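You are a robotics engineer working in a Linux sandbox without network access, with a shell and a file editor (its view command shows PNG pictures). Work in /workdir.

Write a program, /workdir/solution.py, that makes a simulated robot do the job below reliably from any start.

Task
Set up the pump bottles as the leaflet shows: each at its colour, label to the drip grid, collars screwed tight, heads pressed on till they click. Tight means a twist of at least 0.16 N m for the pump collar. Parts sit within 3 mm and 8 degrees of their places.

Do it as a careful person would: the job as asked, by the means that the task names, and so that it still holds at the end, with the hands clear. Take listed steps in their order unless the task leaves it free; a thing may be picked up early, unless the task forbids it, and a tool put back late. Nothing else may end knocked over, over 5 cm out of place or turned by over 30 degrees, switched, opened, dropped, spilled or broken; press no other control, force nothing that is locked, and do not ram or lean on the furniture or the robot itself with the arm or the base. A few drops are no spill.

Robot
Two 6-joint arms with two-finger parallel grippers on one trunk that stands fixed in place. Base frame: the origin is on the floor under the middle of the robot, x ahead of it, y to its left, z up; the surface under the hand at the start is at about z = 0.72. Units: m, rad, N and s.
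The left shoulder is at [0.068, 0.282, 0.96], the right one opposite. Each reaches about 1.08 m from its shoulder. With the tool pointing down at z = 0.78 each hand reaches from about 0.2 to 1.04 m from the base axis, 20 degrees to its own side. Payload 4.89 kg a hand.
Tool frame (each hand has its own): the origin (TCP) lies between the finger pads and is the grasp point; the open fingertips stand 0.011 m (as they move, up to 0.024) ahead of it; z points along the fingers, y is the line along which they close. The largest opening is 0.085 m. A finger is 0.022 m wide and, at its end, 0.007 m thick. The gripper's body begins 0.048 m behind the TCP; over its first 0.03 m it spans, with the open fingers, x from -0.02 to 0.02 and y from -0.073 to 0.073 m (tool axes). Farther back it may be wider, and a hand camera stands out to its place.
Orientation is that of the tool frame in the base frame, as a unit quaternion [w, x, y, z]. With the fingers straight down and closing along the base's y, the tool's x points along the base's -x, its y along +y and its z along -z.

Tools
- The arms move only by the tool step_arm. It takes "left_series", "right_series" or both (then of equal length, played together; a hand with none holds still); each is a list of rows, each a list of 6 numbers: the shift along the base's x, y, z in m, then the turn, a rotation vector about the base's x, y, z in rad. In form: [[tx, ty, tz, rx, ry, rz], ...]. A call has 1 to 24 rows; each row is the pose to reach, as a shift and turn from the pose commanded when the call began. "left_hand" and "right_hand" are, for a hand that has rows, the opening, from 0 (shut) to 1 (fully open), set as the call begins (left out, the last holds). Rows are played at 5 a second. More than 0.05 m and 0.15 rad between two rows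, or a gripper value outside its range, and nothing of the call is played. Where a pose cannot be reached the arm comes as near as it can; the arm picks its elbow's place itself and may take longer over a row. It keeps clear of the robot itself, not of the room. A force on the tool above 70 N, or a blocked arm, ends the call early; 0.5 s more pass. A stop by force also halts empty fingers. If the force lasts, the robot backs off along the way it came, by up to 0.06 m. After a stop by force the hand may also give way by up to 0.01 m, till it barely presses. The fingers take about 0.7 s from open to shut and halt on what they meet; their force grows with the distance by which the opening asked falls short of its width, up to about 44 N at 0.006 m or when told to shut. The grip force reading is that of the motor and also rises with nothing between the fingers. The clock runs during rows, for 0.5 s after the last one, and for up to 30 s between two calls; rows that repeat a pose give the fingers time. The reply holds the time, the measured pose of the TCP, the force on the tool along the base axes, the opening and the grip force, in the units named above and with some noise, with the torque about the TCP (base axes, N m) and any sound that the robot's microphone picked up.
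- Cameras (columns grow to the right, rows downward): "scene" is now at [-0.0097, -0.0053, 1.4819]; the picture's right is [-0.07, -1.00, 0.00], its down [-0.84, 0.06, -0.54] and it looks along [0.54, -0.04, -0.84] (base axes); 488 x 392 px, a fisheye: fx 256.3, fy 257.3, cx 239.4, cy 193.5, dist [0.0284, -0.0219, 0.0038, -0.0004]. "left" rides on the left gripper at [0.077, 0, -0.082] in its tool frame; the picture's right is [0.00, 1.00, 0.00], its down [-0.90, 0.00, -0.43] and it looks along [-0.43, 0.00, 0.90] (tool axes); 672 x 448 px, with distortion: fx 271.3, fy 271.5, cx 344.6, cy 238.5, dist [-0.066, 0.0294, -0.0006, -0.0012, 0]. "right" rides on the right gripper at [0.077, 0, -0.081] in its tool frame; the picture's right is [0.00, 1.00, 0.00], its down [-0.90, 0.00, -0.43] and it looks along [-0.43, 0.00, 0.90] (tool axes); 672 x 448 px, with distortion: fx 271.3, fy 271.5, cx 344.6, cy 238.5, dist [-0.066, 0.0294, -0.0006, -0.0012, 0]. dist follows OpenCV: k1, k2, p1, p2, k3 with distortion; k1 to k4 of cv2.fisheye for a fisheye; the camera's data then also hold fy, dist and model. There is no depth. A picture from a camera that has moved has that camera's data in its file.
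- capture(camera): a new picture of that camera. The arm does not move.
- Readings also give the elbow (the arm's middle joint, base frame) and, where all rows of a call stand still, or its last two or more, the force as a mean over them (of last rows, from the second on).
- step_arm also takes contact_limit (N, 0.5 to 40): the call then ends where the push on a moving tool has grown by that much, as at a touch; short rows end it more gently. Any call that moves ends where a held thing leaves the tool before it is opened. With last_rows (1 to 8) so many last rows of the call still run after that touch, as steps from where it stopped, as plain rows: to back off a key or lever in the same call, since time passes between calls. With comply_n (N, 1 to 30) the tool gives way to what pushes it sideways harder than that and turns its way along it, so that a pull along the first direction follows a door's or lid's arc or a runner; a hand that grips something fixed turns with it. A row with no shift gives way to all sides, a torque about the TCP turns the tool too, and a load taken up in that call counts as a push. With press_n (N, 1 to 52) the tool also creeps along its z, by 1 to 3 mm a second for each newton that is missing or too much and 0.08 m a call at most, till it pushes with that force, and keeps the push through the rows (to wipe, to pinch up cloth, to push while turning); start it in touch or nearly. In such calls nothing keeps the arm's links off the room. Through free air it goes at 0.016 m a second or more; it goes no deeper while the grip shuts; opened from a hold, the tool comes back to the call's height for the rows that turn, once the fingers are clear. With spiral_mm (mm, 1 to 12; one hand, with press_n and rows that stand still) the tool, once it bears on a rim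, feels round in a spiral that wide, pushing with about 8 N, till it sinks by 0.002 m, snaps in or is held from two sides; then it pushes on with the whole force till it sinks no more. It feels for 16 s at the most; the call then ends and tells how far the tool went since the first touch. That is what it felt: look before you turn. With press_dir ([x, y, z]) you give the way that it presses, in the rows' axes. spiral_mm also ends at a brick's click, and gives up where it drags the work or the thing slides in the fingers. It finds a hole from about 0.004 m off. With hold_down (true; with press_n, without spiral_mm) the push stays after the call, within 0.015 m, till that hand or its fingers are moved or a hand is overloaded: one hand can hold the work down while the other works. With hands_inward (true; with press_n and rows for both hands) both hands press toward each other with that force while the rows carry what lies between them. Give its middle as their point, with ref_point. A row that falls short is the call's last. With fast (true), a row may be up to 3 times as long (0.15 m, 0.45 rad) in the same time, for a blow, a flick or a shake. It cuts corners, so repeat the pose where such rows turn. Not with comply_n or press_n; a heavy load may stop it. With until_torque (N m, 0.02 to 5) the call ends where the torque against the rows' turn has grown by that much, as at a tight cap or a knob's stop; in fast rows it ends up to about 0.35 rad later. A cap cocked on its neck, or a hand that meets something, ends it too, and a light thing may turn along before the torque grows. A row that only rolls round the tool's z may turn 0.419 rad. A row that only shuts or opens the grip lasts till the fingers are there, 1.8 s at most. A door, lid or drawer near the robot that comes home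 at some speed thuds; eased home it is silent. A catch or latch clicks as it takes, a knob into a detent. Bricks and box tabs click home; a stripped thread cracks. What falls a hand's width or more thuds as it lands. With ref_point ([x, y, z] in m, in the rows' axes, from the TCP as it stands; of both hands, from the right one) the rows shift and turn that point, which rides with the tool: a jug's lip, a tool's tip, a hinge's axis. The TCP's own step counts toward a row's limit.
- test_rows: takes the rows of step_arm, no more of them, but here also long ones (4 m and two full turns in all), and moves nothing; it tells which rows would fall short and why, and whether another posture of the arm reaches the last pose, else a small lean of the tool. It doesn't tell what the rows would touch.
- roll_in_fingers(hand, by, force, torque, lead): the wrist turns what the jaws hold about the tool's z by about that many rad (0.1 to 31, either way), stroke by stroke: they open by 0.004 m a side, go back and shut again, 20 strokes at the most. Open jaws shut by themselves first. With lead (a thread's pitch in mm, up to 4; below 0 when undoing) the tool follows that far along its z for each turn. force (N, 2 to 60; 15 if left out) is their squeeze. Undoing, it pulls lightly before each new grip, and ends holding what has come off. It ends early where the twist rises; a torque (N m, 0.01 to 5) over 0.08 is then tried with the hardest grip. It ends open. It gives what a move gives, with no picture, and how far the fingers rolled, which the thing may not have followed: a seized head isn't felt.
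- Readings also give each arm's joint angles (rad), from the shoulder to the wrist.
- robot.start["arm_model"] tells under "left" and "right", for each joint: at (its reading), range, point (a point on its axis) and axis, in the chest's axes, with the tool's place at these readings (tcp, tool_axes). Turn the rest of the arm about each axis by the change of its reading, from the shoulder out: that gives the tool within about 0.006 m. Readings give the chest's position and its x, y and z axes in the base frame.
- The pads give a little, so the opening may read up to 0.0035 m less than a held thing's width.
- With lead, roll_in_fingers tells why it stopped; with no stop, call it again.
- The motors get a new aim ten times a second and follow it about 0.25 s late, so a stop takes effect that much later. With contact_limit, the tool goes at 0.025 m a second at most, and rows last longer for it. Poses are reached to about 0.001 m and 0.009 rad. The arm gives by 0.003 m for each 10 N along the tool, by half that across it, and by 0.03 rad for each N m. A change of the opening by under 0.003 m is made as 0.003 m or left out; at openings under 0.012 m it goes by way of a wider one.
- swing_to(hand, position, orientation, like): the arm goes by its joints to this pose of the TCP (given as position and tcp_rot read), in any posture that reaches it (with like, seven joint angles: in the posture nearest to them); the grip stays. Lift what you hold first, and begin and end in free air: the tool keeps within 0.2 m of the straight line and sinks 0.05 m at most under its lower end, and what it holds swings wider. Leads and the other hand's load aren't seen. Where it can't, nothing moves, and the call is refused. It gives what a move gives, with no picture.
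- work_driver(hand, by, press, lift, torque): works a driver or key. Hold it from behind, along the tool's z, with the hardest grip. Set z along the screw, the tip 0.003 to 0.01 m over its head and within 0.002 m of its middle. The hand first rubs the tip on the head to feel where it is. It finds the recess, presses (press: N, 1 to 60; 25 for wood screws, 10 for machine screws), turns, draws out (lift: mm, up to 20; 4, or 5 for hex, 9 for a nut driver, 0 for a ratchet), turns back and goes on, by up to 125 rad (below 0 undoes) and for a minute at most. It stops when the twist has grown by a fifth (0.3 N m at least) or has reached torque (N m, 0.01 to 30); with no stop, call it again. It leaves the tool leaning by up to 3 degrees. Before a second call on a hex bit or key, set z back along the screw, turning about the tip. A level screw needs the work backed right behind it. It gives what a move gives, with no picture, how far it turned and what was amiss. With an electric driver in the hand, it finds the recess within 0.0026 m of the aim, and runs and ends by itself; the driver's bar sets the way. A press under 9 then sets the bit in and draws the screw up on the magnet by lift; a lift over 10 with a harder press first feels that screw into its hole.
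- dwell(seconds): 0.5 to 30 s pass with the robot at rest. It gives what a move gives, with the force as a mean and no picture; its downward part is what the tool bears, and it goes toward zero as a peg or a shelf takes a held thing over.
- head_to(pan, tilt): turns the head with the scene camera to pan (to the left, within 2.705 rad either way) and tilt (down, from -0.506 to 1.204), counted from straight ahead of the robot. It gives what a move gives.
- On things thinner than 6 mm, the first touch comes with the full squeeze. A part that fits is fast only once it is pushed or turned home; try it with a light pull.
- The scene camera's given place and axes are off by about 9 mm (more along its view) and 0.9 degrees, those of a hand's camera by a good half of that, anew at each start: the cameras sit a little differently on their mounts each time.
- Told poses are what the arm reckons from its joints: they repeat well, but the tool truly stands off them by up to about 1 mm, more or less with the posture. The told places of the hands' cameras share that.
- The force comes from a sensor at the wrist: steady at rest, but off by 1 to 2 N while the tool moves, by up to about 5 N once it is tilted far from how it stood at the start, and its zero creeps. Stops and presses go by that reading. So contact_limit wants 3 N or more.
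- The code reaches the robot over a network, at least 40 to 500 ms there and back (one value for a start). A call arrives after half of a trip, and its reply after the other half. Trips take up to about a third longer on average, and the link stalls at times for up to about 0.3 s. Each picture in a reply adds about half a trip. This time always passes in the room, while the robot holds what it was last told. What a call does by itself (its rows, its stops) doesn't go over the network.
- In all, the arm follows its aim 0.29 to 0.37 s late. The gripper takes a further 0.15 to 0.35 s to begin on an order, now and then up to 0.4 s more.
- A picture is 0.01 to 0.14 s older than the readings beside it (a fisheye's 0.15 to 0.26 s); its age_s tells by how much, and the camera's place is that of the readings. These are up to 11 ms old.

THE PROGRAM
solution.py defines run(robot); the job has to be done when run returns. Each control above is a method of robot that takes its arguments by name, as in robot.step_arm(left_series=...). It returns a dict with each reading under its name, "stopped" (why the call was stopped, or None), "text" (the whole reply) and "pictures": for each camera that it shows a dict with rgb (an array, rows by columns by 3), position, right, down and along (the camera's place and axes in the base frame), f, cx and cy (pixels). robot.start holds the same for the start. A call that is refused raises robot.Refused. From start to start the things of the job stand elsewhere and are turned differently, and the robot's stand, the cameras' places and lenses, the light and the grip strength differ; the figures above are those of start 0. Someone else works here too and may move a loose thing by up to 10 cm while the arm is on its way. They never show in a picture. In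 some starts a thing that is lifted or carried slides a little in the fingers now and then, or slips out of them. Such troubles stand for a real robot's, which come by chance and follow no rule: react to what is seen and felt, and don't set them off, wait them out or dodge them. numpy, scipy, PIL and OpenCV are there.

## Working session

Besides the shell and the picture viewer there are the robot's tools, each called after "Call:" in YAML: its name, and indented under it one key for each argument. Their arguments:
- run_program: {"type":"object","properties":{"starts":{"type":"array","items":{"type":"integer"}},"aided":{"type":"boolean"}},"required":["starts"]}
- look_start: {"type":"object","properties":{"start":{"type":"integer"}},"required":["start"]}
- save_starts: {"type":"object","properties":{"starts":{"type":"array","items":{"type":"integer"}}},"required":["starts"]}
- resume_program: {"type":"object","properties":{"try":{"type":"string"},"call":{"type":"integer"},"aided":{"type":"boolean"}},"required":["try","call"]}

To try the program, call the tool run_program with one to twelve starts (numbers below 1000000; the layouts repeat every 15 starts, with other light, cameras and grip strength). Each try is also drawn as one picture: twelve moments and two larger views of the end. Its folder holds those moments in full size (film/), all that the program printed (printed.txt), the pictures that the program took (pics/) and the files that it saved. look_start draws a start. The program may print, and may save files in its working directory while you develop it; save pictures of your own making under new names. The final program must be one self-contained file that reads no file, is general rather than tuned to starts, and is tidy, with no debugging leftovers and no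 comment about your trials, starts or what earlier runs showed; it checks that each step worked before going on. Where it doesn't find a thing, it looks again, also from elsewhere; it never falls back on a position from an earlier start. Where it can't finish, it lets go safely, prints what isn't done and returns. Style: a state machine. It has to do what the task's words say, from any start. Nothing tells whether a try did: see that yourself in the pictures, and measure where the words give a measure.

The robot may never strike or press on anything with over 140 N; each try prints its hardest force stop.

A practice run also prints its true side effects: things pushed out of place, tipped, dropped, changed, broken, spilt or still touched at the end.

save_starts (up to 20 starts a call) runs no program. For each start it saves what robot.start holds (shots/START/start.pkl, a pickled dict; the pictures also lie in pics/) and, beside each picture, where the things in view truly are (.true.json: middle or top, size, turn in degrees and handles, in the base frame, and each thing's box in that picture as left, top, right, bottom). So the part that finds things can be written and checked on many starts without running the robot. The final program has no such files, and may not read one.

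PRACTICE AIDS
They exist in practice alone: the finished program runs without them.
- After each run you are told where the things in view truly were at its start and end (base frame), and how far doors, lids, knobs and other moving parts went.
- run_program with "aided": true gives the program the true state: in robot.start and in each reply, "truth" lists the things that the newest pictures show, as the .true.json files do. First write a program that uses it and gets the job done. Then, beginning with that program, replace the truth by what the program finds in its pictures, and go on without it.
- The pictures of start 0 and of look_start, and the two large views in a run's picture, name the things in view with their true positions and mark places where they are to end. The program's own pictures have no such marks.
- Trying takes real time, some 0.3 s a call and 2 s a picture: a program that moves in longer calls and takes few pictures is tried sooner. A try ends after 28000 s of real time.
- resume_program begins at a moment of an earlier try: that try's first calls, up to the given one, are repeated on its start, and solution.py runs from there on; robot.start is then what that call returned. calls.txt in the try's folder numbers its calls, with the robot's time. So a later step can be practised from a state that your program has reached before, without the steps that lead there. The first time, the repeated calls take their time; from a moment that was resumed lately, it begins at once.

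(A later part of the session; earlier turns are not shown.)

View /workdir/runs/002_start1/pics/000_right.png

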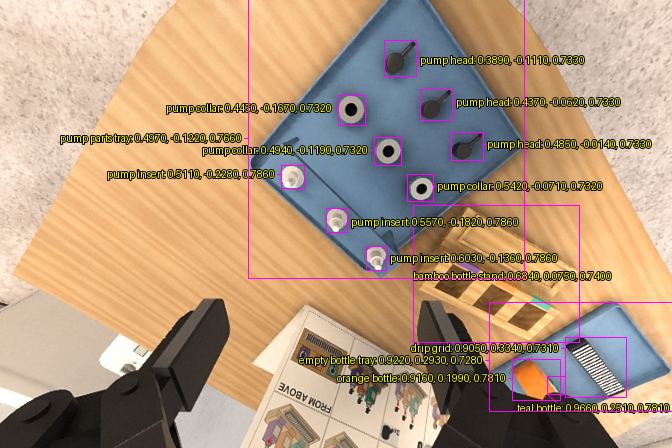

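```bash
cd /workdir; mkdir -p dev; cat > dev/summ.py <<'E'
import json,glob,pickle
for s in range(15):
    th={}
    for f in glob.glob(f'shots/{s}/pics/*.true.json'):
        for t in json.load(open(f))['things']:
            th[(t['name'],tuple(t['centre']))]=t
    d=pickle.load(open(f'shots/{s}/start.pkl','rb'))
    print('---',s,d['left_position'],d['right_position'],d['head pan, tilt'])
    for k in sorted(th):
        t=th[k]; print('  ',t['name'],t['centre'],t['size'],t['yaw'],t['foot_top_z'], {a:b for a,b in t.items() if a not in('name','centre','size','yaw','foot_top_z','box','tilt')})
E
python3 dev/summ.py
python3 -c "
from PIL import Image
W=Image.new('RGB',(488*4,392*4))
for s in range(15):
    W.paste(Image.open(f'shots/{s}/pics/000_scene.png'),((s%4)*488,(s//4)*392))
W.save('dev/scenes.png')
"
```

```text
--- 0 [0.6069, 0.3167, 0.9794] [0.5269, -0.1913, 1.0689] [-0.07, 1.002]
   bamboo bottle stand [0.717, 0.12, 0.74] [0.234, 0.138, 0.04] -105.0 [0.72, 0.76] {}
   drip grid [0.936, 0.376, 0.731] [0.19, 0.036, 0.014] -129.0 [0.724, 0.738] {}
   orange bottle [0.984, 0.244, 0.781] [0.045, 0.045, 0.114] -129.0 [0.724, 0.838] {}
   pump collar [0.447, -0.162, 0.732] [0.032, 0.032, 0.017] -134.0 [0.724, 0.741] {}
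   pump collar [0.509, -0.116, 0.732] [0.032, 0.032, 0.017] 106.0 [0.724, 0.741] {}
   pump collar [0.542, -0.064, 0.732] [0.032, 0.032, 0.017] -134.0 [0.724, 0.741] {}
   pump head [0.39, -0.106, 0.733] [0.021, 0.04, 0.018] -134.0 [0.724, 0.741] {}
   pump head [0.437, -0.057, 0.733] [0.021, 0.04, 0.018] -134.0 [0.724, 0.741] {}
   pump head [0.485, -0.009, 0.733] [0.021, 0.04, 0.018] -134.0 [0.724, 0.741] {}
   pump insert [0.513, -0.222, 0.786] [0.024, 0.024, 0.115] -134.0 [0.729, 0.844] {}
   pump insert [0.559, -0.176, 0.786] [0.024, 0.024, 0.115] -134.0 [0.729, 0.844] {}
   pump insert [0.604, -0.129, 0.786] [0.024, 0.024, 0.115] -134.0 [0.729, 0.844] {}
   pump parts tray [0.498, -0.116, 0.766] [0.24, 0.28, 0.093] -134.0 [0.72, 0.813] {}
   purple bottle [1.075, 0.357, 0.781] [0.045, 0.045, 0.114] -129.0 [0.724, 0.838] {}
   teal bottle [1.03, 0.301, 0.781] [0.045, 0.045, 0.114] -129.0 [0.724, 0.838] {}
--- 1 [0.6433, 0.2572, 0.9876] [0.5296, -0.1828, 1.0146] [-0.03, 0.937]
   bamboo bottle stand [0.684, 0.075, 0.74] [0.234, 0.138, 0.04] -117.0 [0.72, 0.76] {}
   drip grid [0.905, 0.334, 0.731] [0.19, 0.036, 0.014] 44.0 [0.724, 0.738] {}
   empty bottle tray [0.922, 0.293, 0.728] [0.24, 0.28, 0.016] -134.0 [0.72, 0.736] {}
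   orange bottle [0.916, 0.199, 0.781] [0.045, 0.045, 0.114] -134.0 [0.724, 0.838] {}
   pump collar [0.445, -0.167, 0.732] [0.032, 0.032, 0.017] -135.0 [0.724, 0.741] {}
   pump collar [0.494, -0.119, 0.732] [0.032, 0.032, 0.017] -135.0 [0.724, 0.741] {}
   pump collar [0.542, -0.071, 0.732] [0.032, 0.032, 0.017] -135.0 [0.724, 0.741] {}
   pump head [0.389, -0.111, 0.733] [0.021, 0.04, 0.018] -135.0 [0.724, 0.741] {}
   pump head [0.437, -0.062, 0.733] [0.021, 0.04, 0.018] -135.0 [0.724, 0.741] {}
   pump head [0.485, -0.014, 0.733] [0.021, 0.04, 0.018] -135.0 [0.724, 0.741] {}
   pump insert [0.511, -0.228, 0.786] [0.024, 0.024, 0.115] -135.0 [0.729, 0.844] {}
   pump insert [0.557, -0.182, 0.786] [0.024, 0.024, 0.115] -135.0 [0.729, 0.844] {}
   pump insert [0.603, -0.136, 0.786] [0.024, 0.024, 0.115] -135.0 [0.729, 0.844] {}
   pump parts tray [0.497, -0.122, 0.766] [0.24, 0.28, 0.093] -135.0 [0.72, 0.813] {}
   purple bottle [1.016, 0.304, 0.781] [0.045, 0.045, 0.114] -134.0 [0.724, 0.838] {}
   teal bottle [0.966, 0.251, 0.781] [0.045, 0.045, 0.114] -134.0 [0.724, 0.838] {}
--- 2 [0.5546, 0.2824, 1.0216] [0.6935, -0.3791, 0.9909] [-0.365, 1.201]
   bamboo bottle stand [0.734, 0.083, 0.74] [0.234, 0.138, 0.04] -115.0 [0.72, 0.76] {}
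   drip grid [0.957, 0.365, 0.731] [0.19, 0.036, 0.014] -139.0 [0.724, 0.738] {}
   orange bottle [0.981, 0.227, 0.781] [0.045, 0.045, 0.114] -139.0 [0.724, 0.838] {}
   pump bottle leaflet [0.963, -0.143, 0.853] [0.42, 0.193, 0.265] -138.0 [0.72, 0.985] {}
   pump collar [0.445, -0.164, 0.732] [0.032, 0.032, 0.017] -137.0 [0.724, 0.741] {}
   pump collar [0.545, -0.071, 0.732] [0.032, 0.032, 0.017] -137.0 [0.724, 0.741] {}
   pump collar [0.557, -0.124, 0.732] [0.032, 0.032, 0.017] 130.0 [0.724, 0.741] {}
   pump head [0.391, -0.105, 0.733] [0.021, 0.04, 0.018] -137.0 [0.724, 0.741] {}
   pump head [0.441, -0.059, 0.733] [0.021, 0.04, 0.018] -137.0 [0.724, 0.741] {}
   pump head [0.491, -0.013, 0.733] [0.021, 0.04, 0.018] -137.0 [0.724, 0.741] {}
   pump insert [0.509, -0.227, 0.786] [0.024, 0.024, 0.115] -137.0 [0.729, 0.844] {}
   pump insert [0.556, -0.183, 0.786] [0.024, 0.024, 0.115] -137.0 [0.729, 0.844] {}
   pump insert [0.604, -0.139, 0.786] [0.024, 0.024, 0.115] -137.0 [0.729, 0.844] {}
   pump parts tray [0.499, -0.121, 0.766] [0.24, 0.28, 0.093] -137.0 [0.72, 0.813] {}
   purple bottle [1.091, 0.322, 0.781] [0.045, 0.045, 0.114] -139.0 [0.724, 0.838] {}
   teal bottle [1.036, 0.275, 0.781] [0.045, 0.045, 0.114] -139.0 [0.724, 0.838] {}
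--- 3 [0.5316, 0.2664, 0.9688] [0.5471, -0.1215, 1.0606] [0.15, 0.841]
   bamboo bottle stand [0.767, 0.151, 0.74] [0.234, 0.138, 0.04] -136.0 [0.72, 0.76] {}
   drip grid [0.983, 0.436, 0.731] [0.19, 0.036, 0.014] -134.0 [0.724, 0.738] {}
   orange bottle [1.018, 0.3, 0.781] [0.045, 0.045, 0.114] -134.0 [0.724, 0.838] {}
   pump collar [0.519, -0.101, 0.732] [0.032, 0.032, 0.017] -132.0 [0.724, 0.741] {}
   pump collar [0.565, -0.029, 0.732] [0.032, 0.032, 0.017] -21.0 [0.724, 0.741] {}
   pump collar [0.609, 0.001, 0.732] [0.032, 0.032, 0.017] -132.0 [0.724, 0.741] {}
   pump head [0.459, -0.048, 0.733] [0.021, 0.04, 0.018] -132.0 [0.724, 0.741] {}
   pump head [0.504, 0.003, 0.733] [0.021, 0.04, 0.018] -132.0 [0.724, 0.741] {}
   pump head [0.55, 0.053, 0.733] [0.021, 0.04, 0.018] -132.0 [0.724, 0.741] {}
   pump insert [0.588, -0.159, 0.786] [0.024, 0.024, 0.115] -132.0 [0.729, 0.844] {}
   pump insert [0.631, -0.11, 0.786] [0.024, 0.024, 0.115] -132.0 [0.729, 0.844] {}
   pump insert [0.674, -0.062, 0.786] [0.024, 0.024, 0.115] -132.0 [0.729, 0.844] {}
   pump parts tray [0.568, -0.054, 0.766] [0.24, 0.28, 0.093] -132.0 [0.72, 0.813] {}
   purple bottle [1.119, 0.405, 0.781] [0.045, 0.045, 0.114] -134.0 [0.724, 0.838] {}
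   teal bottle [1.069, 0.352, 0.781] [0.045, 0.045, 0.114] -134.0 [0.724, 0.838] {}
--- 4 [0.5029, 0.3291, 1.0025] [0.6393, -0.151, 0.9757] [-0.072, 0.86]
   bamboo bottle stand [0.706, 0.196, 0.74] [0.234, 0.138, 0.04] -118.0 [0.72, 0.76] {}
   drip grid [0.862, 0.442, 0.731] [0.19, 0.036, 0.014] -130.0 [0.724, 0.738] {}
   orange bottle [0.907, 0.309, 0.781] [0.045, 0.045, 0.114] -130.0 [0.724, 0.838] {}
   pump bottle leaflet [0.868, -0.035, 0.853] [0.42, 0.193, 0.265] -139.0 [0.72, 0.985] {}
   pump collar [0.406, -0.059, 0.732] [0.032, 0.032, 0.017] -137.0 [0.724, 0.741] {}
   pump collar [0.456, -0.013, 0.732] [0.032, 0.032, 0.017] -137.0 [0.724, 0.741] {}
   pump collar [0.506, 0.034, 0.732] [0.032, 0.032, 0.017] -137.0 [0.724, 0.741] {}
   pump head [0.352, 0.0, 0.733] [0.021, 0.04, 0.018] -137.0 [0.724, 0.741] {}
   pump head [0.402, 0.046, 0.733] [0.021, 0.04, 0.018] -137.0 [0.724, 0.741] {}
   pump head [0.452, 0.092, 0.733] [0.021, 0.04, 0.018] -137.0 [0.724, 0.741] {}
   pump insert [0.47, -0.123, 0.786] [0.024, 0.024, 0.115] -137.0 [0.729, 0.844] {}
   pump insert [0.517, -0.079, 0.786] [0.024, 0.024, 0.115] -137.0 [0.729, 0.844] {}
   pump insert [0.565, -0.035, 0.786] [0.024, 0.024, 0.115] -137.0 [0.729, 0.844] {}
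   pump parts tray [0.46, -0.016, 0.766] [0.24, 0.28, 0.093] -137.0 [0.72, 0.813] {}
   purple bottle [1.0, 0.42, 0.781] [0.045, 0.045, 0.114] -130.0 [0.724, 0.838] {}
   teal bottle [0.953, 0.365, 0.781] [0.045, 0.045, 0.114] -130.0 [0.724, 0.838] {}
--- 5 [0.6799, 0.255, 1.0136] [0.5526, -0.3014, 0.99] [-0.068, 0.874]
   bamboo bottle stand [0.704, 0.102, 0.74] [0.234, 0.138, 0.04] -143.0 [0.72, 0.76] {}
   drip grid [0.902, 0.334, 0.731] [0.19, 0.036, 0.014] -104.0 [0.724, 0.738] {}
   empty bottle tray [0.924, 0.293, 0.728] [0.24, 0.28, 0.016] -140.0 [0.72, 0.736] {}
   orange bottle [0.908, 0.2, 0.781] [0.045, 0.045, 0.114] -140.0 [0.724, 0.838] {}
   pump collar [0.442, -0.165, 0.732] [0.032, 0.032, 0.017] -133.0 [0.724, 0.741] {}
   pump collar [0.488, -0.115, 0.732] [0.032, 0.032, 0.017] -133.0 [0.724, 0.741] {}
   pump collar [0.534, -0.065, 0.732] [0.032, 0.032, 0.017] -133.0 [0.724, 0.741] {}
   pump head [0.384, -0.112, 0.733] [0.021, 0.04, 0.018] -133.0 [0.724, 0.741] {}
   pump head [0.43, -0.062, 0.733] [0.021, 0.04, 0.018] -133.0 [0.724, 0.741] {}
   pump head [0.476, -0.011, 0.733] [0.021, 0.04, 0.018] -133.0 [0.724, 0.741] {}
   pump insert [0.511, -0.224, 0.786] [0.024, 0.024, 0.115] -133.0 [0.729, 0.844] {}
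   pump insert [0.555, -0.176, 0.786] [0.024, 0.024, 0.115] -133.0 [0.729, 0.844] {}
   pump insert [0.599, -0.129, 0.786] [0.024, 0.024, 0.115] -133.0 [0.729, 0.844] {}
   pump parts tray [0.492, -0.119, 0.766] [0.24, 0.28, 0.093] -133.0 [0.72, 0.813] {}
   purple bottle [1.018, 0.294, 0.781] [0.045, 0.045, 0.114] -140.0 [0.724, 0.838] {}
   teal bottle [0.963, 0.247, 0.781] [0.045, 0.045, 0.114] -140.0 [0.724, 0.838] {}
--- 6 [0.6988, 0.3049, 1.0296] [0.5792, -0.2287, 1.0199] [-0.485, 0.908]
   bamboo bottle stand [0.724, 0.122, 0.74] [0.234, 0.138, 0.04] -122.0 [0.72, 0.76] {}
   drip grid [0.896, 0.357, 0.731] [0.19, 0.036, 0.014] -138.0 [0.724, 0.738] {}
   empty bottle tray [0.936, 0.312, 0.728] [0.24, 0.28, 0.016] -138.0 [0.72, 0.736] {}
   orange bottle [0.921, 0.219, 0.781] [0.045, 0.045, 0.114] -138.0 [0.724, 0.838] {}
   pump collar [0.444, -0.168, 0.732] [0.032, 0.032, 0.017] -133.0 [0.724, 0.741] {}
   pump collar [0.49, -0.118, 0.732] [0.032, 0.032, 0.017] -133.0 [0.724, 0.741] {}
   pump collar [0.536, -0.068, 0.732] [0.032, 0.032, 0.017] -133.0 [0.724, 0.741] {}
   pump head [0.385, -0.115, 0.733] [0.021, 0.04, 0.018] -133.0 [0.724, 0.741] {}
   pump head [0.431, -0.064, 0.733] [0.021, 0.04, 0.018] -133.0 [0.724, 0.741] {}
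   pump head [0.477, -0.014, 0.733] [0.021, 0.04, 0.018] -133.0 [0.724, 0.741] {}
   pump insert [0.512, -0.227, 0.786] [0.024, 0.024, 0.115] -133.0 [0.729, 0.844] {}
   pump insert [0.556, -0.179, 0.786] [0.024, 0.024, 0.115] -133.0 [0.729, 0.844] {}
   pump insert [0.6, -0.131, 0.786] [0.024, 0.024, 0.115] -133.0 [0.729, 0.844] {}
   pump parts tray [0.493, -0.122, 0.766] [0.24, 0.28, 0.093] -133.0 [0.72, 0.813] {}
   purple bottle [1.03, 0.316, 0.781] [0.045, 0.045, 0.114] -138.0 [0.724, 0.838] {}
   teal bottle [0.976, 0.267, 0.781] [0.045, 0.045, 0.114] -138.0 [0.724, 0.838] {}
--- 7 [0.61, 0.1966, 1.046] [0.6303, -0.3199, 1.0655] [-0.412, 1.091]
   bamboo bottle stand [0.769, 0.067, 0.74] [0.234, 0.138, 0.04] -127.0 [0.72, 0.76] {}
   drip grid [0.943, 0.302, 0.731] [0.19, 0.036, 0.014] -136.0 [0.724, 0.738] {}
   orange bottle [0.974, 0.165, 0.781] [0.045, 0.045, 0.114] -136.0 [0.724, 0.838] {}
   pump collar [0.485, -0.209, 0.732] [0.032, 0.032, 0.017] -131.0 [0.724, 0.741] {}
   pump collar [0.53, -0.157, 0.732] [0.032, 0.032, 0.017] -131.0 [0.724, 0.741] {}
   pump collar [0.575, -0.106, 0.732] [0.032, 0.032, 0.017] -131.0 [0.724, 0.741] {}
   pump head [0.425, -0.156, 0.733] [0.021, 0.04, 0.018] -131.0 [0.724, 0.741] {}
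   pump head [0.47, -0.105, 0.733] [0.021, 0.04, 0.018] -131.0 [0.724, 0.741] {}
   pump head [0.515, -0.054, 0.733] [0.021, 0.04, 0.018] -131.0 [0.724, 0.741] {}
   pump insert [0.555, -0.265, 0.786] [0.024, 0.024, 0.115] -131.0 [0.729, 0.844] {}
   pump insert [0.598, -0.216, 0.786] [0.024, 0.024, 0.115] -131.0 [0.729, 0.844] {}
   pump insert [0.64, -0.167, 0.786] [0.024, 0.024, 0.115] -131.0 [0.729, 0.844] {}
   pump parts tray [0.534, -0.161, 0.766] [0.24, 0.28, 0.093] -131.0 [0.72, 0.813] {}
   purple bottle [1.079, 0.266, 0.781] [0.045, 0.045, 0.114] -136.0 [0.724, 0.838] {}
   teal bottle [1.027, 0.215, 0.781] [0.045, 0.045, 0.114] -136.0 [0.724, 0.838] {}
--- 8 [0.5607, 0.2419, 1.0714] [0.6614, -0.2228, 1.0252] [0.269, 0.81]
   bamboo bottle stand [0.669, 0.125, 0.74] [0.234, 0.138, 0.04] -101.0 [0.72, 0.76] {}
   drip grid [0.901, 0.344, 0.731] [0.19, 0.036, 0.014] -129.0 [0.724, 0.738] {}
   orange bottle [0.949, 0.212, 0.781] [0.045, 0.045, 0.114] -129.0 [0.724, 0.838] {}
   pump bottle leaflet [0.954, -0.081, 0.853] [0.42, 0.193, 0.265] -131.0 [0.72, 0.985] {}
   pump collar [0.441, -0.163, 0.732] [0.032, 0.032, 0.017] -137.0 [0.724, 0.741] {}
   pump collar [0.514, -0.129, 0.732] [0.032, 0.032, 0.017] -79.0 [0.724, 0.741] {}
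   pump collar [0.541, -0.07, 0.732] [0.032, 0.032, 0.017] -137.0 [0.724, 0.741] {}
   pump head [0.387, -0.104, 0.733] [0.021, 0.04, 0.018] -137.0 [0.724, 0.741] {}
   pump head [0.437, -0.058, 0.733] [0.021, 0.04, 0.018] -137.0 [0.724, 0.741] {}
   pump head [0.486, -0.012, 0.733] [0.021, 0.04, 0.018] -137.0 [0.724, 0.741] {}
   pump insert [0.504, -0.227, 0.786] [0.024, 0.024, 0.115] -137.0 [0.729, 0.844] {}
   pump insert [0.552, -0.182, 0.786] [0.024, 0.024, 0.115] -137.0 [0.729, 0.844] {}
   pump insert [0.6, -0.138, 0.786] [0.024, 0.024, 0.115] -137.0 [0.729, 0.844] {}
   pump parts tray [0.494, -0.12, 0.766] [0.24, 0.28, 0.093] -137.0 [0.72, 0.813] {}
   purple bottle [1.04, 0.326, 0.781] [0.045, 0.045, 0.114] -129.0 [0.724, 0.838] {}
   teal bottle [0.995, 0.269, 0.781] [0.045, 0.045, 0.114] -129.0 [0.724, 0.838] {}
--- 9 [0.6374, 0.1896, 1.0453] [0.6775, -0.3184, 0.9799] [0.3, 0.808]
   bamboo bottle stand [0.733, 0.03, 0.74] [0.234, 0.138, 0.04] -141.0 [0.72, 0.76] {}
   drip grid [0.952, 0.321, 0.731] [0.19, 0.036, 0.014] -138.0 [0.724, 0.738] {}
   orange bottle [0.978, 0.183, 0.781] [0.045, 0.045, 0.114] -138.0 [0.724, 0.838] {}
   pump bottle leaflet [0.994, -0.132, 0.853] [0.42, 0.193, 0.265] -140.0 [0.72, 0.985] {}
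   pump collar [0.481, -0.202, 0.732] [0.032, 0.032, 0.017] -135.0 [0.724, 0.741] {}
   pump collar [0.529, -0.154, 0.732] [0.032, 0.032, 0.017] -135.0 [0.724, 0.741] {}
   pump collar [0.577, -0.106, 0.732] [0.032, 0.032, 0.017] -135.0 [0.724, 0.741] {}
   pump head [0.425, -0.146, 0.733] [0.021, 0.04, 0.018] -135.0 [0.724, 0.741] {}
   pump head [0.473, -0.098, 0.733] [0.021, 0.04, 0.018] -135.0 [0.724, 0.741] {}
   pump head [0.521, -0.05, 0.733] [0.021, 0.04, 0.018] -135.0 [0.724, 0.741] {}
   pump insert [0.547, -0.264, 0.786] [0.024, 0.024, 0.115] -135.0 [0.729, 0.844] {}
   pump insert [0.593, -0.218, 0.786] [0.024, 0.024, 0.115] -135.0 [0.729, 0.844] {}
   pump insert [0.639, -0.172, 0.786] [0.024, 0.024, 0.115] -135.0 [0.729, 0.844] {}
   pump parts tray [0.532, -0.158, 0.766] [0.24, 0.28, 0.093] -135.0 [0.72, 0.813] {}
   purple bottle [1.086, 0.28, 0.781] [0.045, 0.045, 0.114] -138.0 [0.724, 0.838] {}
   teal bottle [1.032, 0.231, 0.781] [0.045, 0.045, 0.114] -138.0 [0.724, 0.838] {}
--- 10 [0.6249, 0.3517, 1.0681] [0.6164, -0.1863, 1.0275] [0.543, 1.124]
   bamboo bottle stand [0.733, 0.206, 0.74] [0.234, 0.138, 0.04] -124.0 [0.72, 0.76] {}
   drip grid [0.855, 0.434, 0.731] [0.19, 0.036, 0.014] -147.0 [0.724, 0.738] {}
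   orange bottle [0.896, 0.316, 0.781] [0.045, 0.045, 0.114] -136.0 [0.724, 0.838] {}
   pump bottle leaflet [0.923, -0.018, 0.853] [0.42, 0.193, 0.265] -127.0 [0.72, 0.985] {}
   pump collar [0.411, -0.061, 0.732] [0.032, 0.032, 0.017] -136.0 [0.724, 0.741] {}
   pump collar [0.46, -0.013, 0.732] [0.032, 0.032, 0.017] -136.0 [0.724, 0.741] {}
   pump collar [0.509, 0.034, 0.732] [0.032, 0.032, 0.017] -136.0 [0.724, 0.741] {}
   pump head [0.356, -0.004, 0.733] [0.021, 0.04, 0.018] -136.0 [0.724, 0.741] {}
   pump head [0.404, 0.044, 0.733] [0.021, 0.04, 0.018] -136.0 [0.724, 0.741] {}
   pump head [0.453, 0.091, 0.733] [0.021, 0.04, 0.018] -136.0 [0.724, 0.741] {}
   pump insert [0.476, -0.123, 0.786] [0.024, 0.024, 0.115] -136.0 [0.729, 0.844] {}
   pump insert [0.523, -0.078, 0.786] [0.024, 0.024, 0.115] -136.0 [0.729, 0.844] {}
   pump insert [0.569, -0.032, 0.786] [0.024, 0.024, 0.115] -136.0 [0.729, 0.844] {}
   pump parts tray [0.463, -0.017, 0.766] [0.24, 0.28, 0.093] -136.0 [0.72, 0.813] {}
   purple bottle [1.001, 0.416, 0.781] [0.045, 0.045, 0.114] -136.0 [0.724, 0.838] {}
   teal bottle [0.948, 0.366, 0.781] [0.045, 0.045, 0.114] -136.0 [0.724, 0.838] {}
--- 11 [0.7028, 0.2988, 1.018] [0.5731, -0.2901, 1.0088] [-0.384, 0.915]
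   bamboo bottle stand [0.776, 0.131, 0.74] [0.234, 0.138, 0.04] -151.0 [0.72, 0.76] {}
   drip grid [0.963, 0.351, 0.731] [0.19, 0.036, 0.014] -124.0 [0.724, 0.738] {}
   empty bottle tray [1.013, 0.318, 0.728] [0.24, 0.28, 0.016] -124.0 [0.72, 0.736] {}
   orange bottle [1.023, 0.224, 0.781] [0.045, 0.045, 0.114] -124.0 [0.724, 0.838] {}
   pump collar [0.513, -0.17, 0.732] [0.032, 0.032, 0.017] -130.0 [0.724, 0.741] {}
   pump collar [0.557, -0.118, 0.732] [0.032, 0.032, 0.017] -130.0 [0.724, 0.741] {}
   pump collar [0.601, -0.066, 0.732] [0.032, 0.032, 0.017] -130.0 [0.724, 0.741] {}
   pump head [0.452, -0.118, 0.733] [0.021, 0.04, 0.018] -130.0 [0.724, 0.741] {}
   pump head [0.496, -0.067, 0.733] [0.021, 0.04, 0.018] -130.0 [0.724, 0.741] {}
   pump head [0.54, -0.015, 0.733] [0.021, 0.04, 0.018] -130.0 [0.724, 0.741] {}
   pump insert [0.583, -0.226, 0.786] [0.024, 0.024, 0.115] -130.0 [0.729, 0.844] {}
   pump insert [0.625, -0.177, 0.786] [0.024, 0.024, 0.115] -130.0 [0.729, 0.844] {}
   pump insert [0.668, -0.127, 0.786] [0.024, 0.024, 0.115] -130.0 [0.729, 0.844] {}
   pump parts tray [0.561, -0.121, 0.766] [0.24, 0.28, 0.093] -130.0 [0.72, 0.813] {}
   purple bottle [1.103, 0.345, 0.781] [0.045, 0.045, 0.114] -124.0 [0.724, 0.838] {}
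   teal bottle [1.063, 0.285, 0.781] [0.045, 0.045, 0.114] -124.0 [0.724, 0.838] {}
--- 12 [0.5391, 0.1526, 0.9694] [0.672, -0.3934, 1.069] [-0.147, 1.012]
   bamboo bottle stand [0.777, 0.053, 0.74] [0.234, 0.138, 0.04] -144.0 [0.72, 0.76] {}
   drip grid [0.918, 0.303, 0.731] [0.19, 0.036, 0.014] -137.0 [0.724, 0.738] {}
   orange bottle [0.946, 0.166, 0.781] [0.045, 0.045, 0.114] -137.0 [0.724, 0.838] {}
   pump collar [0.481, -0.202, 0.732] [0.032, 0.032, 0.017] -135.0 [0.724, 0.741] {}
   pump collar [0.529, -0.154, 0.732] [0.032, 0.032, 0.017] -135.0 [0.724, 0.741] {}
   pump collar [0.577, -0.106, 0.732] [0.032, 0.032, 0.017] -135.0 [0.724, 0.741] {}
   pump head [0.425, -0.146, 0.733] [0.021, 0.04, 0.018] -135.0 [0.724, 0.741] {}
   pump head [0.473, -0.098, 0.733] [0.021, 0.04, 0.018] -135.0 [0.724, 0.741] {}
   pump head [0.521, -0.05, 0.733] [0.021, 0.04, 0.018] -135.0 [0.724, 0.741] {}
   pump insert [0.547, -0.264, 0.786] [0.024, 0.024, 0.115] -135.0 [0.729, 0.844] {}
   pump insert [0.593, -0.218, 0.786] [0.024, 0.024, 0.115] -135.0 [0.729, 0.844] {}
   pump insert [0.639, -0.172, 0.786] [0.024, 0.024, 0.115] -135.0 [0.729, 0.844] {}
   pump parts tray [0.532, -0.158, 0.766] [0.24, 0.28, 0.093] -135.0 [0.72, 0.813] {}
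   purple bottle [1.053, 0.264, 0.781] [0.045, 0.045, 0.114] -137.0 [0.724, 0.838] {}
   teal bottle [0.999, 0.215, 0.781] [0.045, 0.045, 0.114] -137.0 [0.724, 0.838] {}
--- 13 [0.4994, 0.2535, 1.0671] [0.6869, -0.2983, 0.9976] [0.278, 0.742]
   bamboo bottle stand [0.71, 0.115, 0.74] [0.234, 0.138, 0.04] -115.0 [0.72, 0.76] {}
   drip grid [0.889, 0.389, 0.731] [0.19, 0.036, 0.014] -135.0 [0.724, 0.738] {}
   orange bottle [0.924, 0.253, 0.781] [0.045, 0.045, 0.114] -135.0 [0.724, 0.838] {}
   pump bottle leaflet [0.884, -0.096, 0.853] [0.42, 0.193, 0.265] -130.0 [0.72, 0.985] {}
   pump collar [0.41, -0.131, 0.732] [0.032, 0.032, 0.017] -135.0 [0.724, 0.741] {}
   pump collar [0.458, -0.083, 0.732] [0.032, 0.032, 0.017] -135.0 [0.724, 0.741] {}
   pump collar [0.506, -0.035, 0.732] [0.032, 0.032, 0.017] -135.0 [0.724, 0.741] {}
   pump head [0.354, -0.075, 0.733] [0.021, 0.04, 0.018] -135.0 [0.724, 0.741] {}
   pump head [0.402, -0.027, 0.733] [0.021, 0.04, 0.018] -135.0 [0.724, 0.741] {}
   pump head [0.45, 0.021, 0.733] [0.021, 0.04, 0.018] -135.0 [0.724, 0.741] {}
   pump insert [0.476, -0.193, 0.786] [0.024, 0.024, 0.115] -135.0 [0.729, 0.844] {}
   pump insert [0.522, -0.147, 0.786] [0.024, 0.024, 0.115] -135.0 [0.729, 0.844] {}
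   pump insert [0.568, -0.101, 0.786] [0.024, 0.024, 0.115] -135.0 [0.729, 0.844] {}
   pump parts tray [0.462, -0.087, 0.766] [0.24, 0.28, 0.093] -135.0 [0.72, 0.813] {}
   purple bottle [1.026, 0.357, 0.781] [0.045, 0.045, 0.114] -135.0 [0.724, 0.838] {}
   teal bottle [0.975, 0.305, 0.781] [0.045, 0.045, 0.114] -135.0 [0.724, 0.838] {}
--- 14 [0.6459, 0.2729, 1.0077] [0.6099, -0.1923, 1.0296] [-0.33, 0.644]
   bamboo bottle stand [0.71, 0.143, 0.74] [0.234, 0.138, 0.04] -101.0 [0.72, 0.76] {}
   drip grid [0.91, 0.414, 0.731] [0.19, 0.036, 0.014] -138.0 [0.724, 0.738] {}
   orange bottle [0.935, 0.275, 0.781] [0.045, 0.045, 0.114] -138.0 [0.724, 0.838] {}
   pump bottle leaflet [0.895, -0.114, 0.853] [0.42, 0.193, 0.265] -132.0 [0.72, 0.985] {}
   pump collar [0.41, -0.132, 0.732] [0.032, 0.032, 0.017] -135.0 [0.724, 0.741] {}
   pump collar [0.476, -0.115, 0.732] [0.032, 0.032, 0.017] 90.0 [0.724, 0.741] {}
   pump collar [0.506, -0.035, 0.732] [0.032, 0.032, 0.017] -135.0 [0.724, 0.741] {}
   pump head [0.354, -0.075, 0.733] [0.021, 0.04, 0.018] -135.0 [0.724, 0.741] {}
   pump head [0.402, -0.027, 0.733] [0.021, 0.04, 0.018] -135.0 [0.724, 0.741] {}
   pump head [0.45, 0.021, 0.733] [0.021, 0.04, 0.018] -135.0 [0.724, 0.741] {}
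   pump insert [0.476, -0.193, 0.786] [0.024, 0.024, 0.115] -135.0 [0.729, 0.844] {}
   pump insert [0.522, -0.147, 0.786] [0.024, 0.024, 0.115] -135.0 [0.729, 0.844] {}
   pump insert [0.568, -0.101, 0.786] [0.024, 0.024, 0.115] -135.0 [0.729, 0.844] {}
   pump parts tray [0.462, -0.087, 0.766] [0.24, 0.28, 0.093] -135.0 [0.72, 0.813] {}
   purple bottle [1.044, 0.372, 0.781] [0.045, 0.045, 0.114] -138.0 [0.724, 0.838] {}
   teal bottle [0.989, 0.324, 0.781] [0.045, 0.045, 0.114] -138.0 [0.724, 0.838] {}
```

View /workdir/dev/scenes.png

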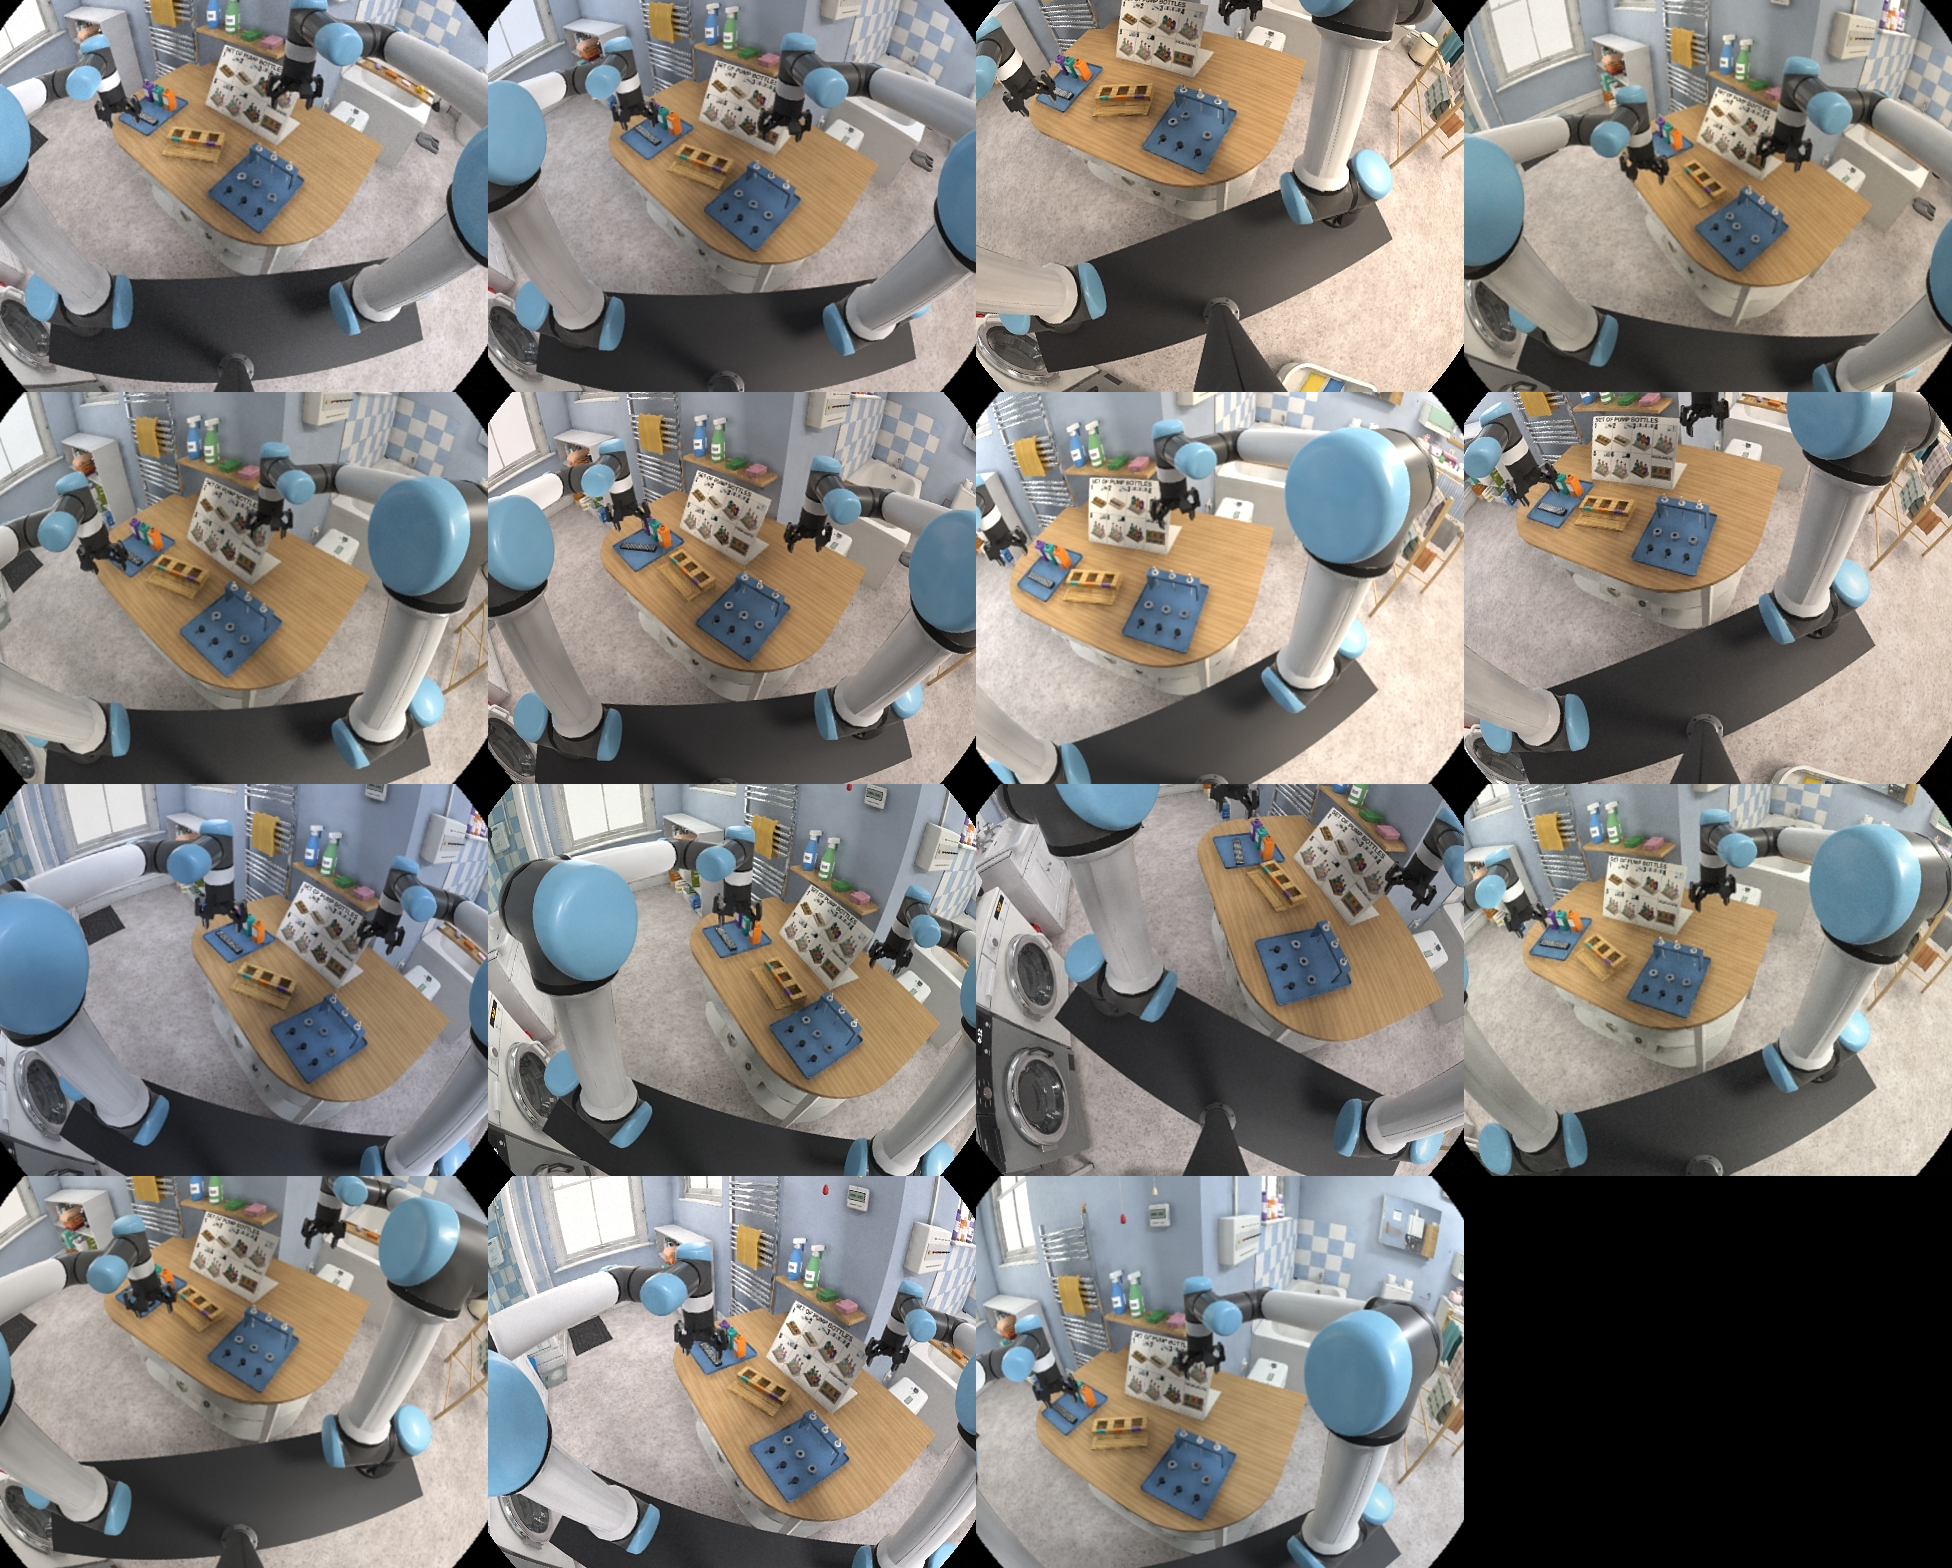

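```bash
cd /workdir; cat > dev/lib.py <<'E'
import numpy as np, cv2, pickle, json
from scipy.spatial.transform import Rotation as Rot
def q2R(q): return Rot.from_quat([q[1],q[2],q[3],q[0]]).as_matrix()
def R2q(R):
    q=Rot.from_matrix(R).as_quat(); return [q[3],q[0],q[1],q[2]]
CAM_P=np.array([0.077,0,-0.0815])
CAM_R=np.array([[0,1,0],[-0.9026,0,-0.4305],[-0.4305,0,0.9026]]).T
def tool_for_cam(pos,target,up=(0,0,1)):
    pos=np.array(pos,float); a=np.array(target,float)-pos; a/=np.linalg.norm(a)
    r=np.cross(a,np.array(up,float)); r/=np.linalg.norm(r); d=np.cross(a,r)
    R=np.stack([r,d,a],1)@CAM_R.T
    return pos-R@CAM_P,R
class Bot:
    def __init__(s,robot):
        s.r=robot; s.last=robot.start; s.log=[]
        s.cmd={h:(np.array(robot.start[h+'_position']),q2R(robot.start[h+'_tcp_rot'])) for h in('left','right')}
    def pose(s,h): return np.array(s.last[h+'_position']),q2R(s.last[h+'_tcp_rot'])
    def move(s,h,p,R=None,hand=None,step=0.045,rs=0.14,hold=1,**kw):
        p0,R0=s.cmd[h]; p=np.array(p,float); R=R0 if R is None else R
        rv=Rot.from_matrix(R@R0.T).as_rotvec()
        n=int(max(1,np.ceil(np.linalg.norm(p-p0)/step),np.ceil(np.linalg.norm(rv)/rs)))
        if n+hold>24:
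            s.move(h,(p+p0)/2,Rot.from_rotvec(rv/2).as_matrix()@R0,hand,step,rs,0,**kw)
            return s.move(h,p,R,hand,step,rs,hold,**kw)
        rows=[list(map(float,np.r_[(p-p0)*i/n,rv*i/n])) for i in range(1,n+1)]
        rows+=rows[-1:]*hold
        a={h+'_series':rows}
        if hand is not None: a[h+'_hand']=hand
        s.last=s.r.step_arm(**a,**kw)
        s.cmd[h]=(p,R)
        if s.last['stopped']: print('STOPPED',s.last['stopped']); s.cmd[h]=s.pose(h)
        e=np.linalg.norm(s.pose(h)[0]-p)
        if e>0.004: print('short',h,p,e, s.last['text'][-300:])
        return s.last
    def cap(s,c):
        s.last=s.r.capture(camera=c); return s.last['pictures'][c]
E
cat > solution.py <<'E'
import sys; sys.path.insert(0,'/workdir/dev')
E
cat dev/lib.py > solution.py; cat >> solution.py <<'E'
def run(robot):
    b=Bot(robot)
    print(robot.start.get('truth'))
    r=robot.head_to(pan=-0.1,tilt=0.6); print(r['text']); print(r.keys())
    r=b.move('right',[0.45,-0.45,1.1]); print(r['text']); print(r.keys(), r['pictures'].keys())
    r=robot.capture(camera='scene'); print(r['text'])
    T={t['name']:t for t in r['truth']['things']} if isinstance(r['truth'],dict) else {t['name']:t for t in r['truth']}
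    print(T.keys())
    L=T['pump bottle leaflet']; print(L)
    c=np.array(L['centre']); y=np.radians(L['yaw']); u=np.array([np.cos(y),np.sin(y),0]); n=np.array([np.sin(y),-np.cos(y),0])
    if n[0]>0: n=-n
    nn=n*np.cos(0.45)+np.array([0,0,1])*np.sin(0.45)
    c=c+n*0.03
    # camera upside down so that the fingers are above
    for du,dz,d in[(0,0,0.30),(-0.1,0.05,0.2),(0.1,0.05,0.2),(0.1,-0.04,0.22),(-0.1,-0.04,0.22)]:
        t=c+u*du+np.array([0,0,dz])-n*dz*0.45
        p,R=tool_for_cam(t+(nn+np.array([0,0,0.25]))*d,t-np.array([0,0,-0.04]),up=(0,0,-1))
        print(p,R)
        b.move('left',p,R)
        b.cap('left')
E
```

```text
(no output)
```

Call:
run_program:
  starts: [0]
  aided: true

```text
start 0: the program crashed; ended at 5 s after 3 calls; force stops 0; side effects: none; picture: runs/003_start0/film.png
truly, at the start (base frame, m): bamboo bottle stand middle [0.717, 0.12, 0.74], turned -105.0 degrees; teal bottle middle [1.03, 0.301, 0.781], turned -129.0 degrees; pump insert middle [0.604, -0.129, 0.786], turned -134.0 degrees; orange bottle middle [0.984, 0.244, 0.781], turned -129.0 degrees; pump insert middle [0.559, -0.176, 0.786], turned -134.0 degrees; purple bottle middle [1.075, 0.357, 0.781], turned -129.0 degrees; pump insert middle [0.513, -0.222, 0.786], turned -134.0 degrees; drip grid middle [0.936, 0.376, 0.731], turned -129.0 degrees; pump collar middle [0.542, -0.064, 0.732], turned -134.0 degrees; pump head middle [0.485, -0.009, 0.733], turned -134.0 degrees; pump collar middle [0.509, -0.116, 0.732], turned 106.0 degrees; pump head middle [0.437, -0.057, 0.733], turned -134.0 degrees; pump collar middle [0.447, -0.162, 0.732], turned -134.0 degrees; pump head middle [0.39, -0.106, 0.733], turned -134.0 degrees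; pump parts tray middle [0.498, -0.116, 0.766], turned -134.0 degrees
truly, at the end (base frame, m): bamboo bottle stand middle [0.717, 0.12, 0.74], turned -105.0 degrees; teal bottle middle [1.03, 0.301, 0.781], turned -129.0 degrees; pump insert middle [0.604, -0.129, 0.786], turned -134.0 degrees; orange bottle middle [0.984, 0.244, 0.781], turned -129.0 degrees; pump insert middle [0.559, -0.176, 0.786], turned -134.0 degrees; purple bottle middle [1.075, 0.357, 0.781], turned -129.0 degrees; pump insert middle [0.513, -0.222, 0.786], turned -134.0 degrees; drip grid middle [0.936, 0.376, 0.731], turned -129.0 degrees; pump collar middle [0.542, -0.064, 0.732], turned -134.0 degrees; pump head middle [0.485, -0.009, 0.733], turned -134.0 degrees; pump collar middle [0.509, -0.116, 0.732], turned 106.0 degrees; pump head middle [0.437, -0.057, 0.733], turned -134.0 degrees; pump collar middle [0.447, -0.162, 0.732], turned -134.0 degrees; pump head middle [0.39, -0.106, 0.733], turned -134.0 degrees
ng: 0.0851
right_gripper_force: 0.1
right_joint angles: [0.194, 0.042, 0.0, 1.717, 1.758, 1.571, 0.195]
right_elbow: [0.0761, -0.4101, 1.3849]
chest position: [0.0001, 0.0001, 0.9599]
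chest axes: [[1.0, 0.0, 0.0], [0.0, 1.0, 0.0], [0.0, 0.0, 1.0]]
head pan, tilt: [-0.099, 0.6]
dict_keys(['stopped', 'text', 'clock', 'left_position', 'left_tcp_rot', 'left_ft_force', 'left_ft_torque', 'left_opening', 'left_gripper_force', 'left_joint angles', 'left_elbow', 'right_position', 'right_tcp_rot', 'right_ft_force', 'right_ft_torque', 'right_opening', 'right_gripper_force', 'right_joint angles', 'right_elbow', 'chest position', 'chest axes', 'head pan, tilt', 'truth', 'pictures'])
clock: 4.1
left_position: [0.607, 0.3168, 0.9796]
left_tcp_rot: [0.0, 0.0, 1.0, 0.0]
left_ft_force: [0.3, 0.2, 0.1]
left_ft_torque: [-0.03, 0.03, 0.01]
left_opening: 0.0851
left_gripper_force: 0.1
left_joint angles: [-0.058, 0.19, 0.0, 1.789, 1.979, 1.571, -0.056]
left_elbow: [0.141, 0.4179, 1.377]
right_position: [0.4496, -0.45, 1.1006]
right_tcp_rot: [-0.001, 0.001, 1.0, 0.001]
right_ft_force: [-0.6, -0.8, 0.8]
right_ft_torque: [0.12, -0.07, 0.0]
right_opening: 0.0851
right_gripper_force: 0.1
right_joint angles: [-0.428, -0.295, 0.0, 1.927, 1.63, 1.569, -0.426]
right_elbow: [-0.05, -0.3618, 1.3669]
right joints allow a turn about the tool's z of: [3.491, -2.618]
chest position: [0.0001, 0.0001, 0.9599]
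chest axes: [[1.0, -0.0001, 0.0], [0.0001, 1.0, 0.0], [0.0, 0.0, 1.0]]
head pan, tilt: [-0.099, 0.6]
dict_keys(['stopped', 'text', 'clock', 'left_position', 'left_tcp_rot', 'left_ft_force', 'left_ft_torque', 'left_opening', 'left_gripper_force', 'left_joint angles', 'left_elbow', 'right_position', 'right_tcp_rot', 'right_ft_force', 'right_ft_torque', 'right_opening', 'right_gripper_force', 'right_joint angles', 'right_elbow', "right joints allow a turn about the tool's z of", 'chest position', 'chest axes', 'head pan, tilt', 'truth', 'pictures']) dict_keys([])
taken
dict_keys(['bamboo bottle stand', 'teal bottle', 'pump insert', 'orange bottle', 'purple bottle', 'drip grid', 'pump collar', 'pump head'])
Traceback (most recent call last):
  File "solution.py", line 45, in run
    L=T['pump bottle leaflet']; print(L)
      ~^^^^^^^^^^^^^^^^^^^^^^^
KeyError: 'pump bottle leaflet'
```

```bash
cd /workdir; cat dev/lib.py > solution.py; cat >> solution.py <<'E'
def run(robot):
    b=Bot(robot)
    r=robot.head_to(pan=-0.1,tilt=0.6)
    r=b.move('right',[0.45,-0.45,1.1])
    r=robot.capture(camera='scene'); print(r.keys())
    c=np.array([0.884,-0.096,0.853]); y=np.radians(-130); u=np.array([np.cos(y),np.sin(y),0]); n=np.array([np.sin(y),-np.cos(y),0])
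    if n[0]>0: n=-n
    nn=n*np.cos(0.45)+np.array([0,0,1])*np.sin(0.45)
    c=c+n*0.03
    for du,dz,d in[(0,0,0.30),(-0.1,0.05,0.2),(0.1,0.05,0.2),(0.1,-0.04,0.22),(-0.1,-0.04,0.22)]:
        t=c+u*du+np.array([0,0,dz])-n*dz*0.45
        p,R=tool_for_cam(t+(nn+np.array([0,0,0.25]))*d,t-np.array([0,0,-0.04]),up=(0,0,-1))
        print(p,R)
        b.move('left',p,R)
        b.cap('left')
E
```

```text
(no output)
```

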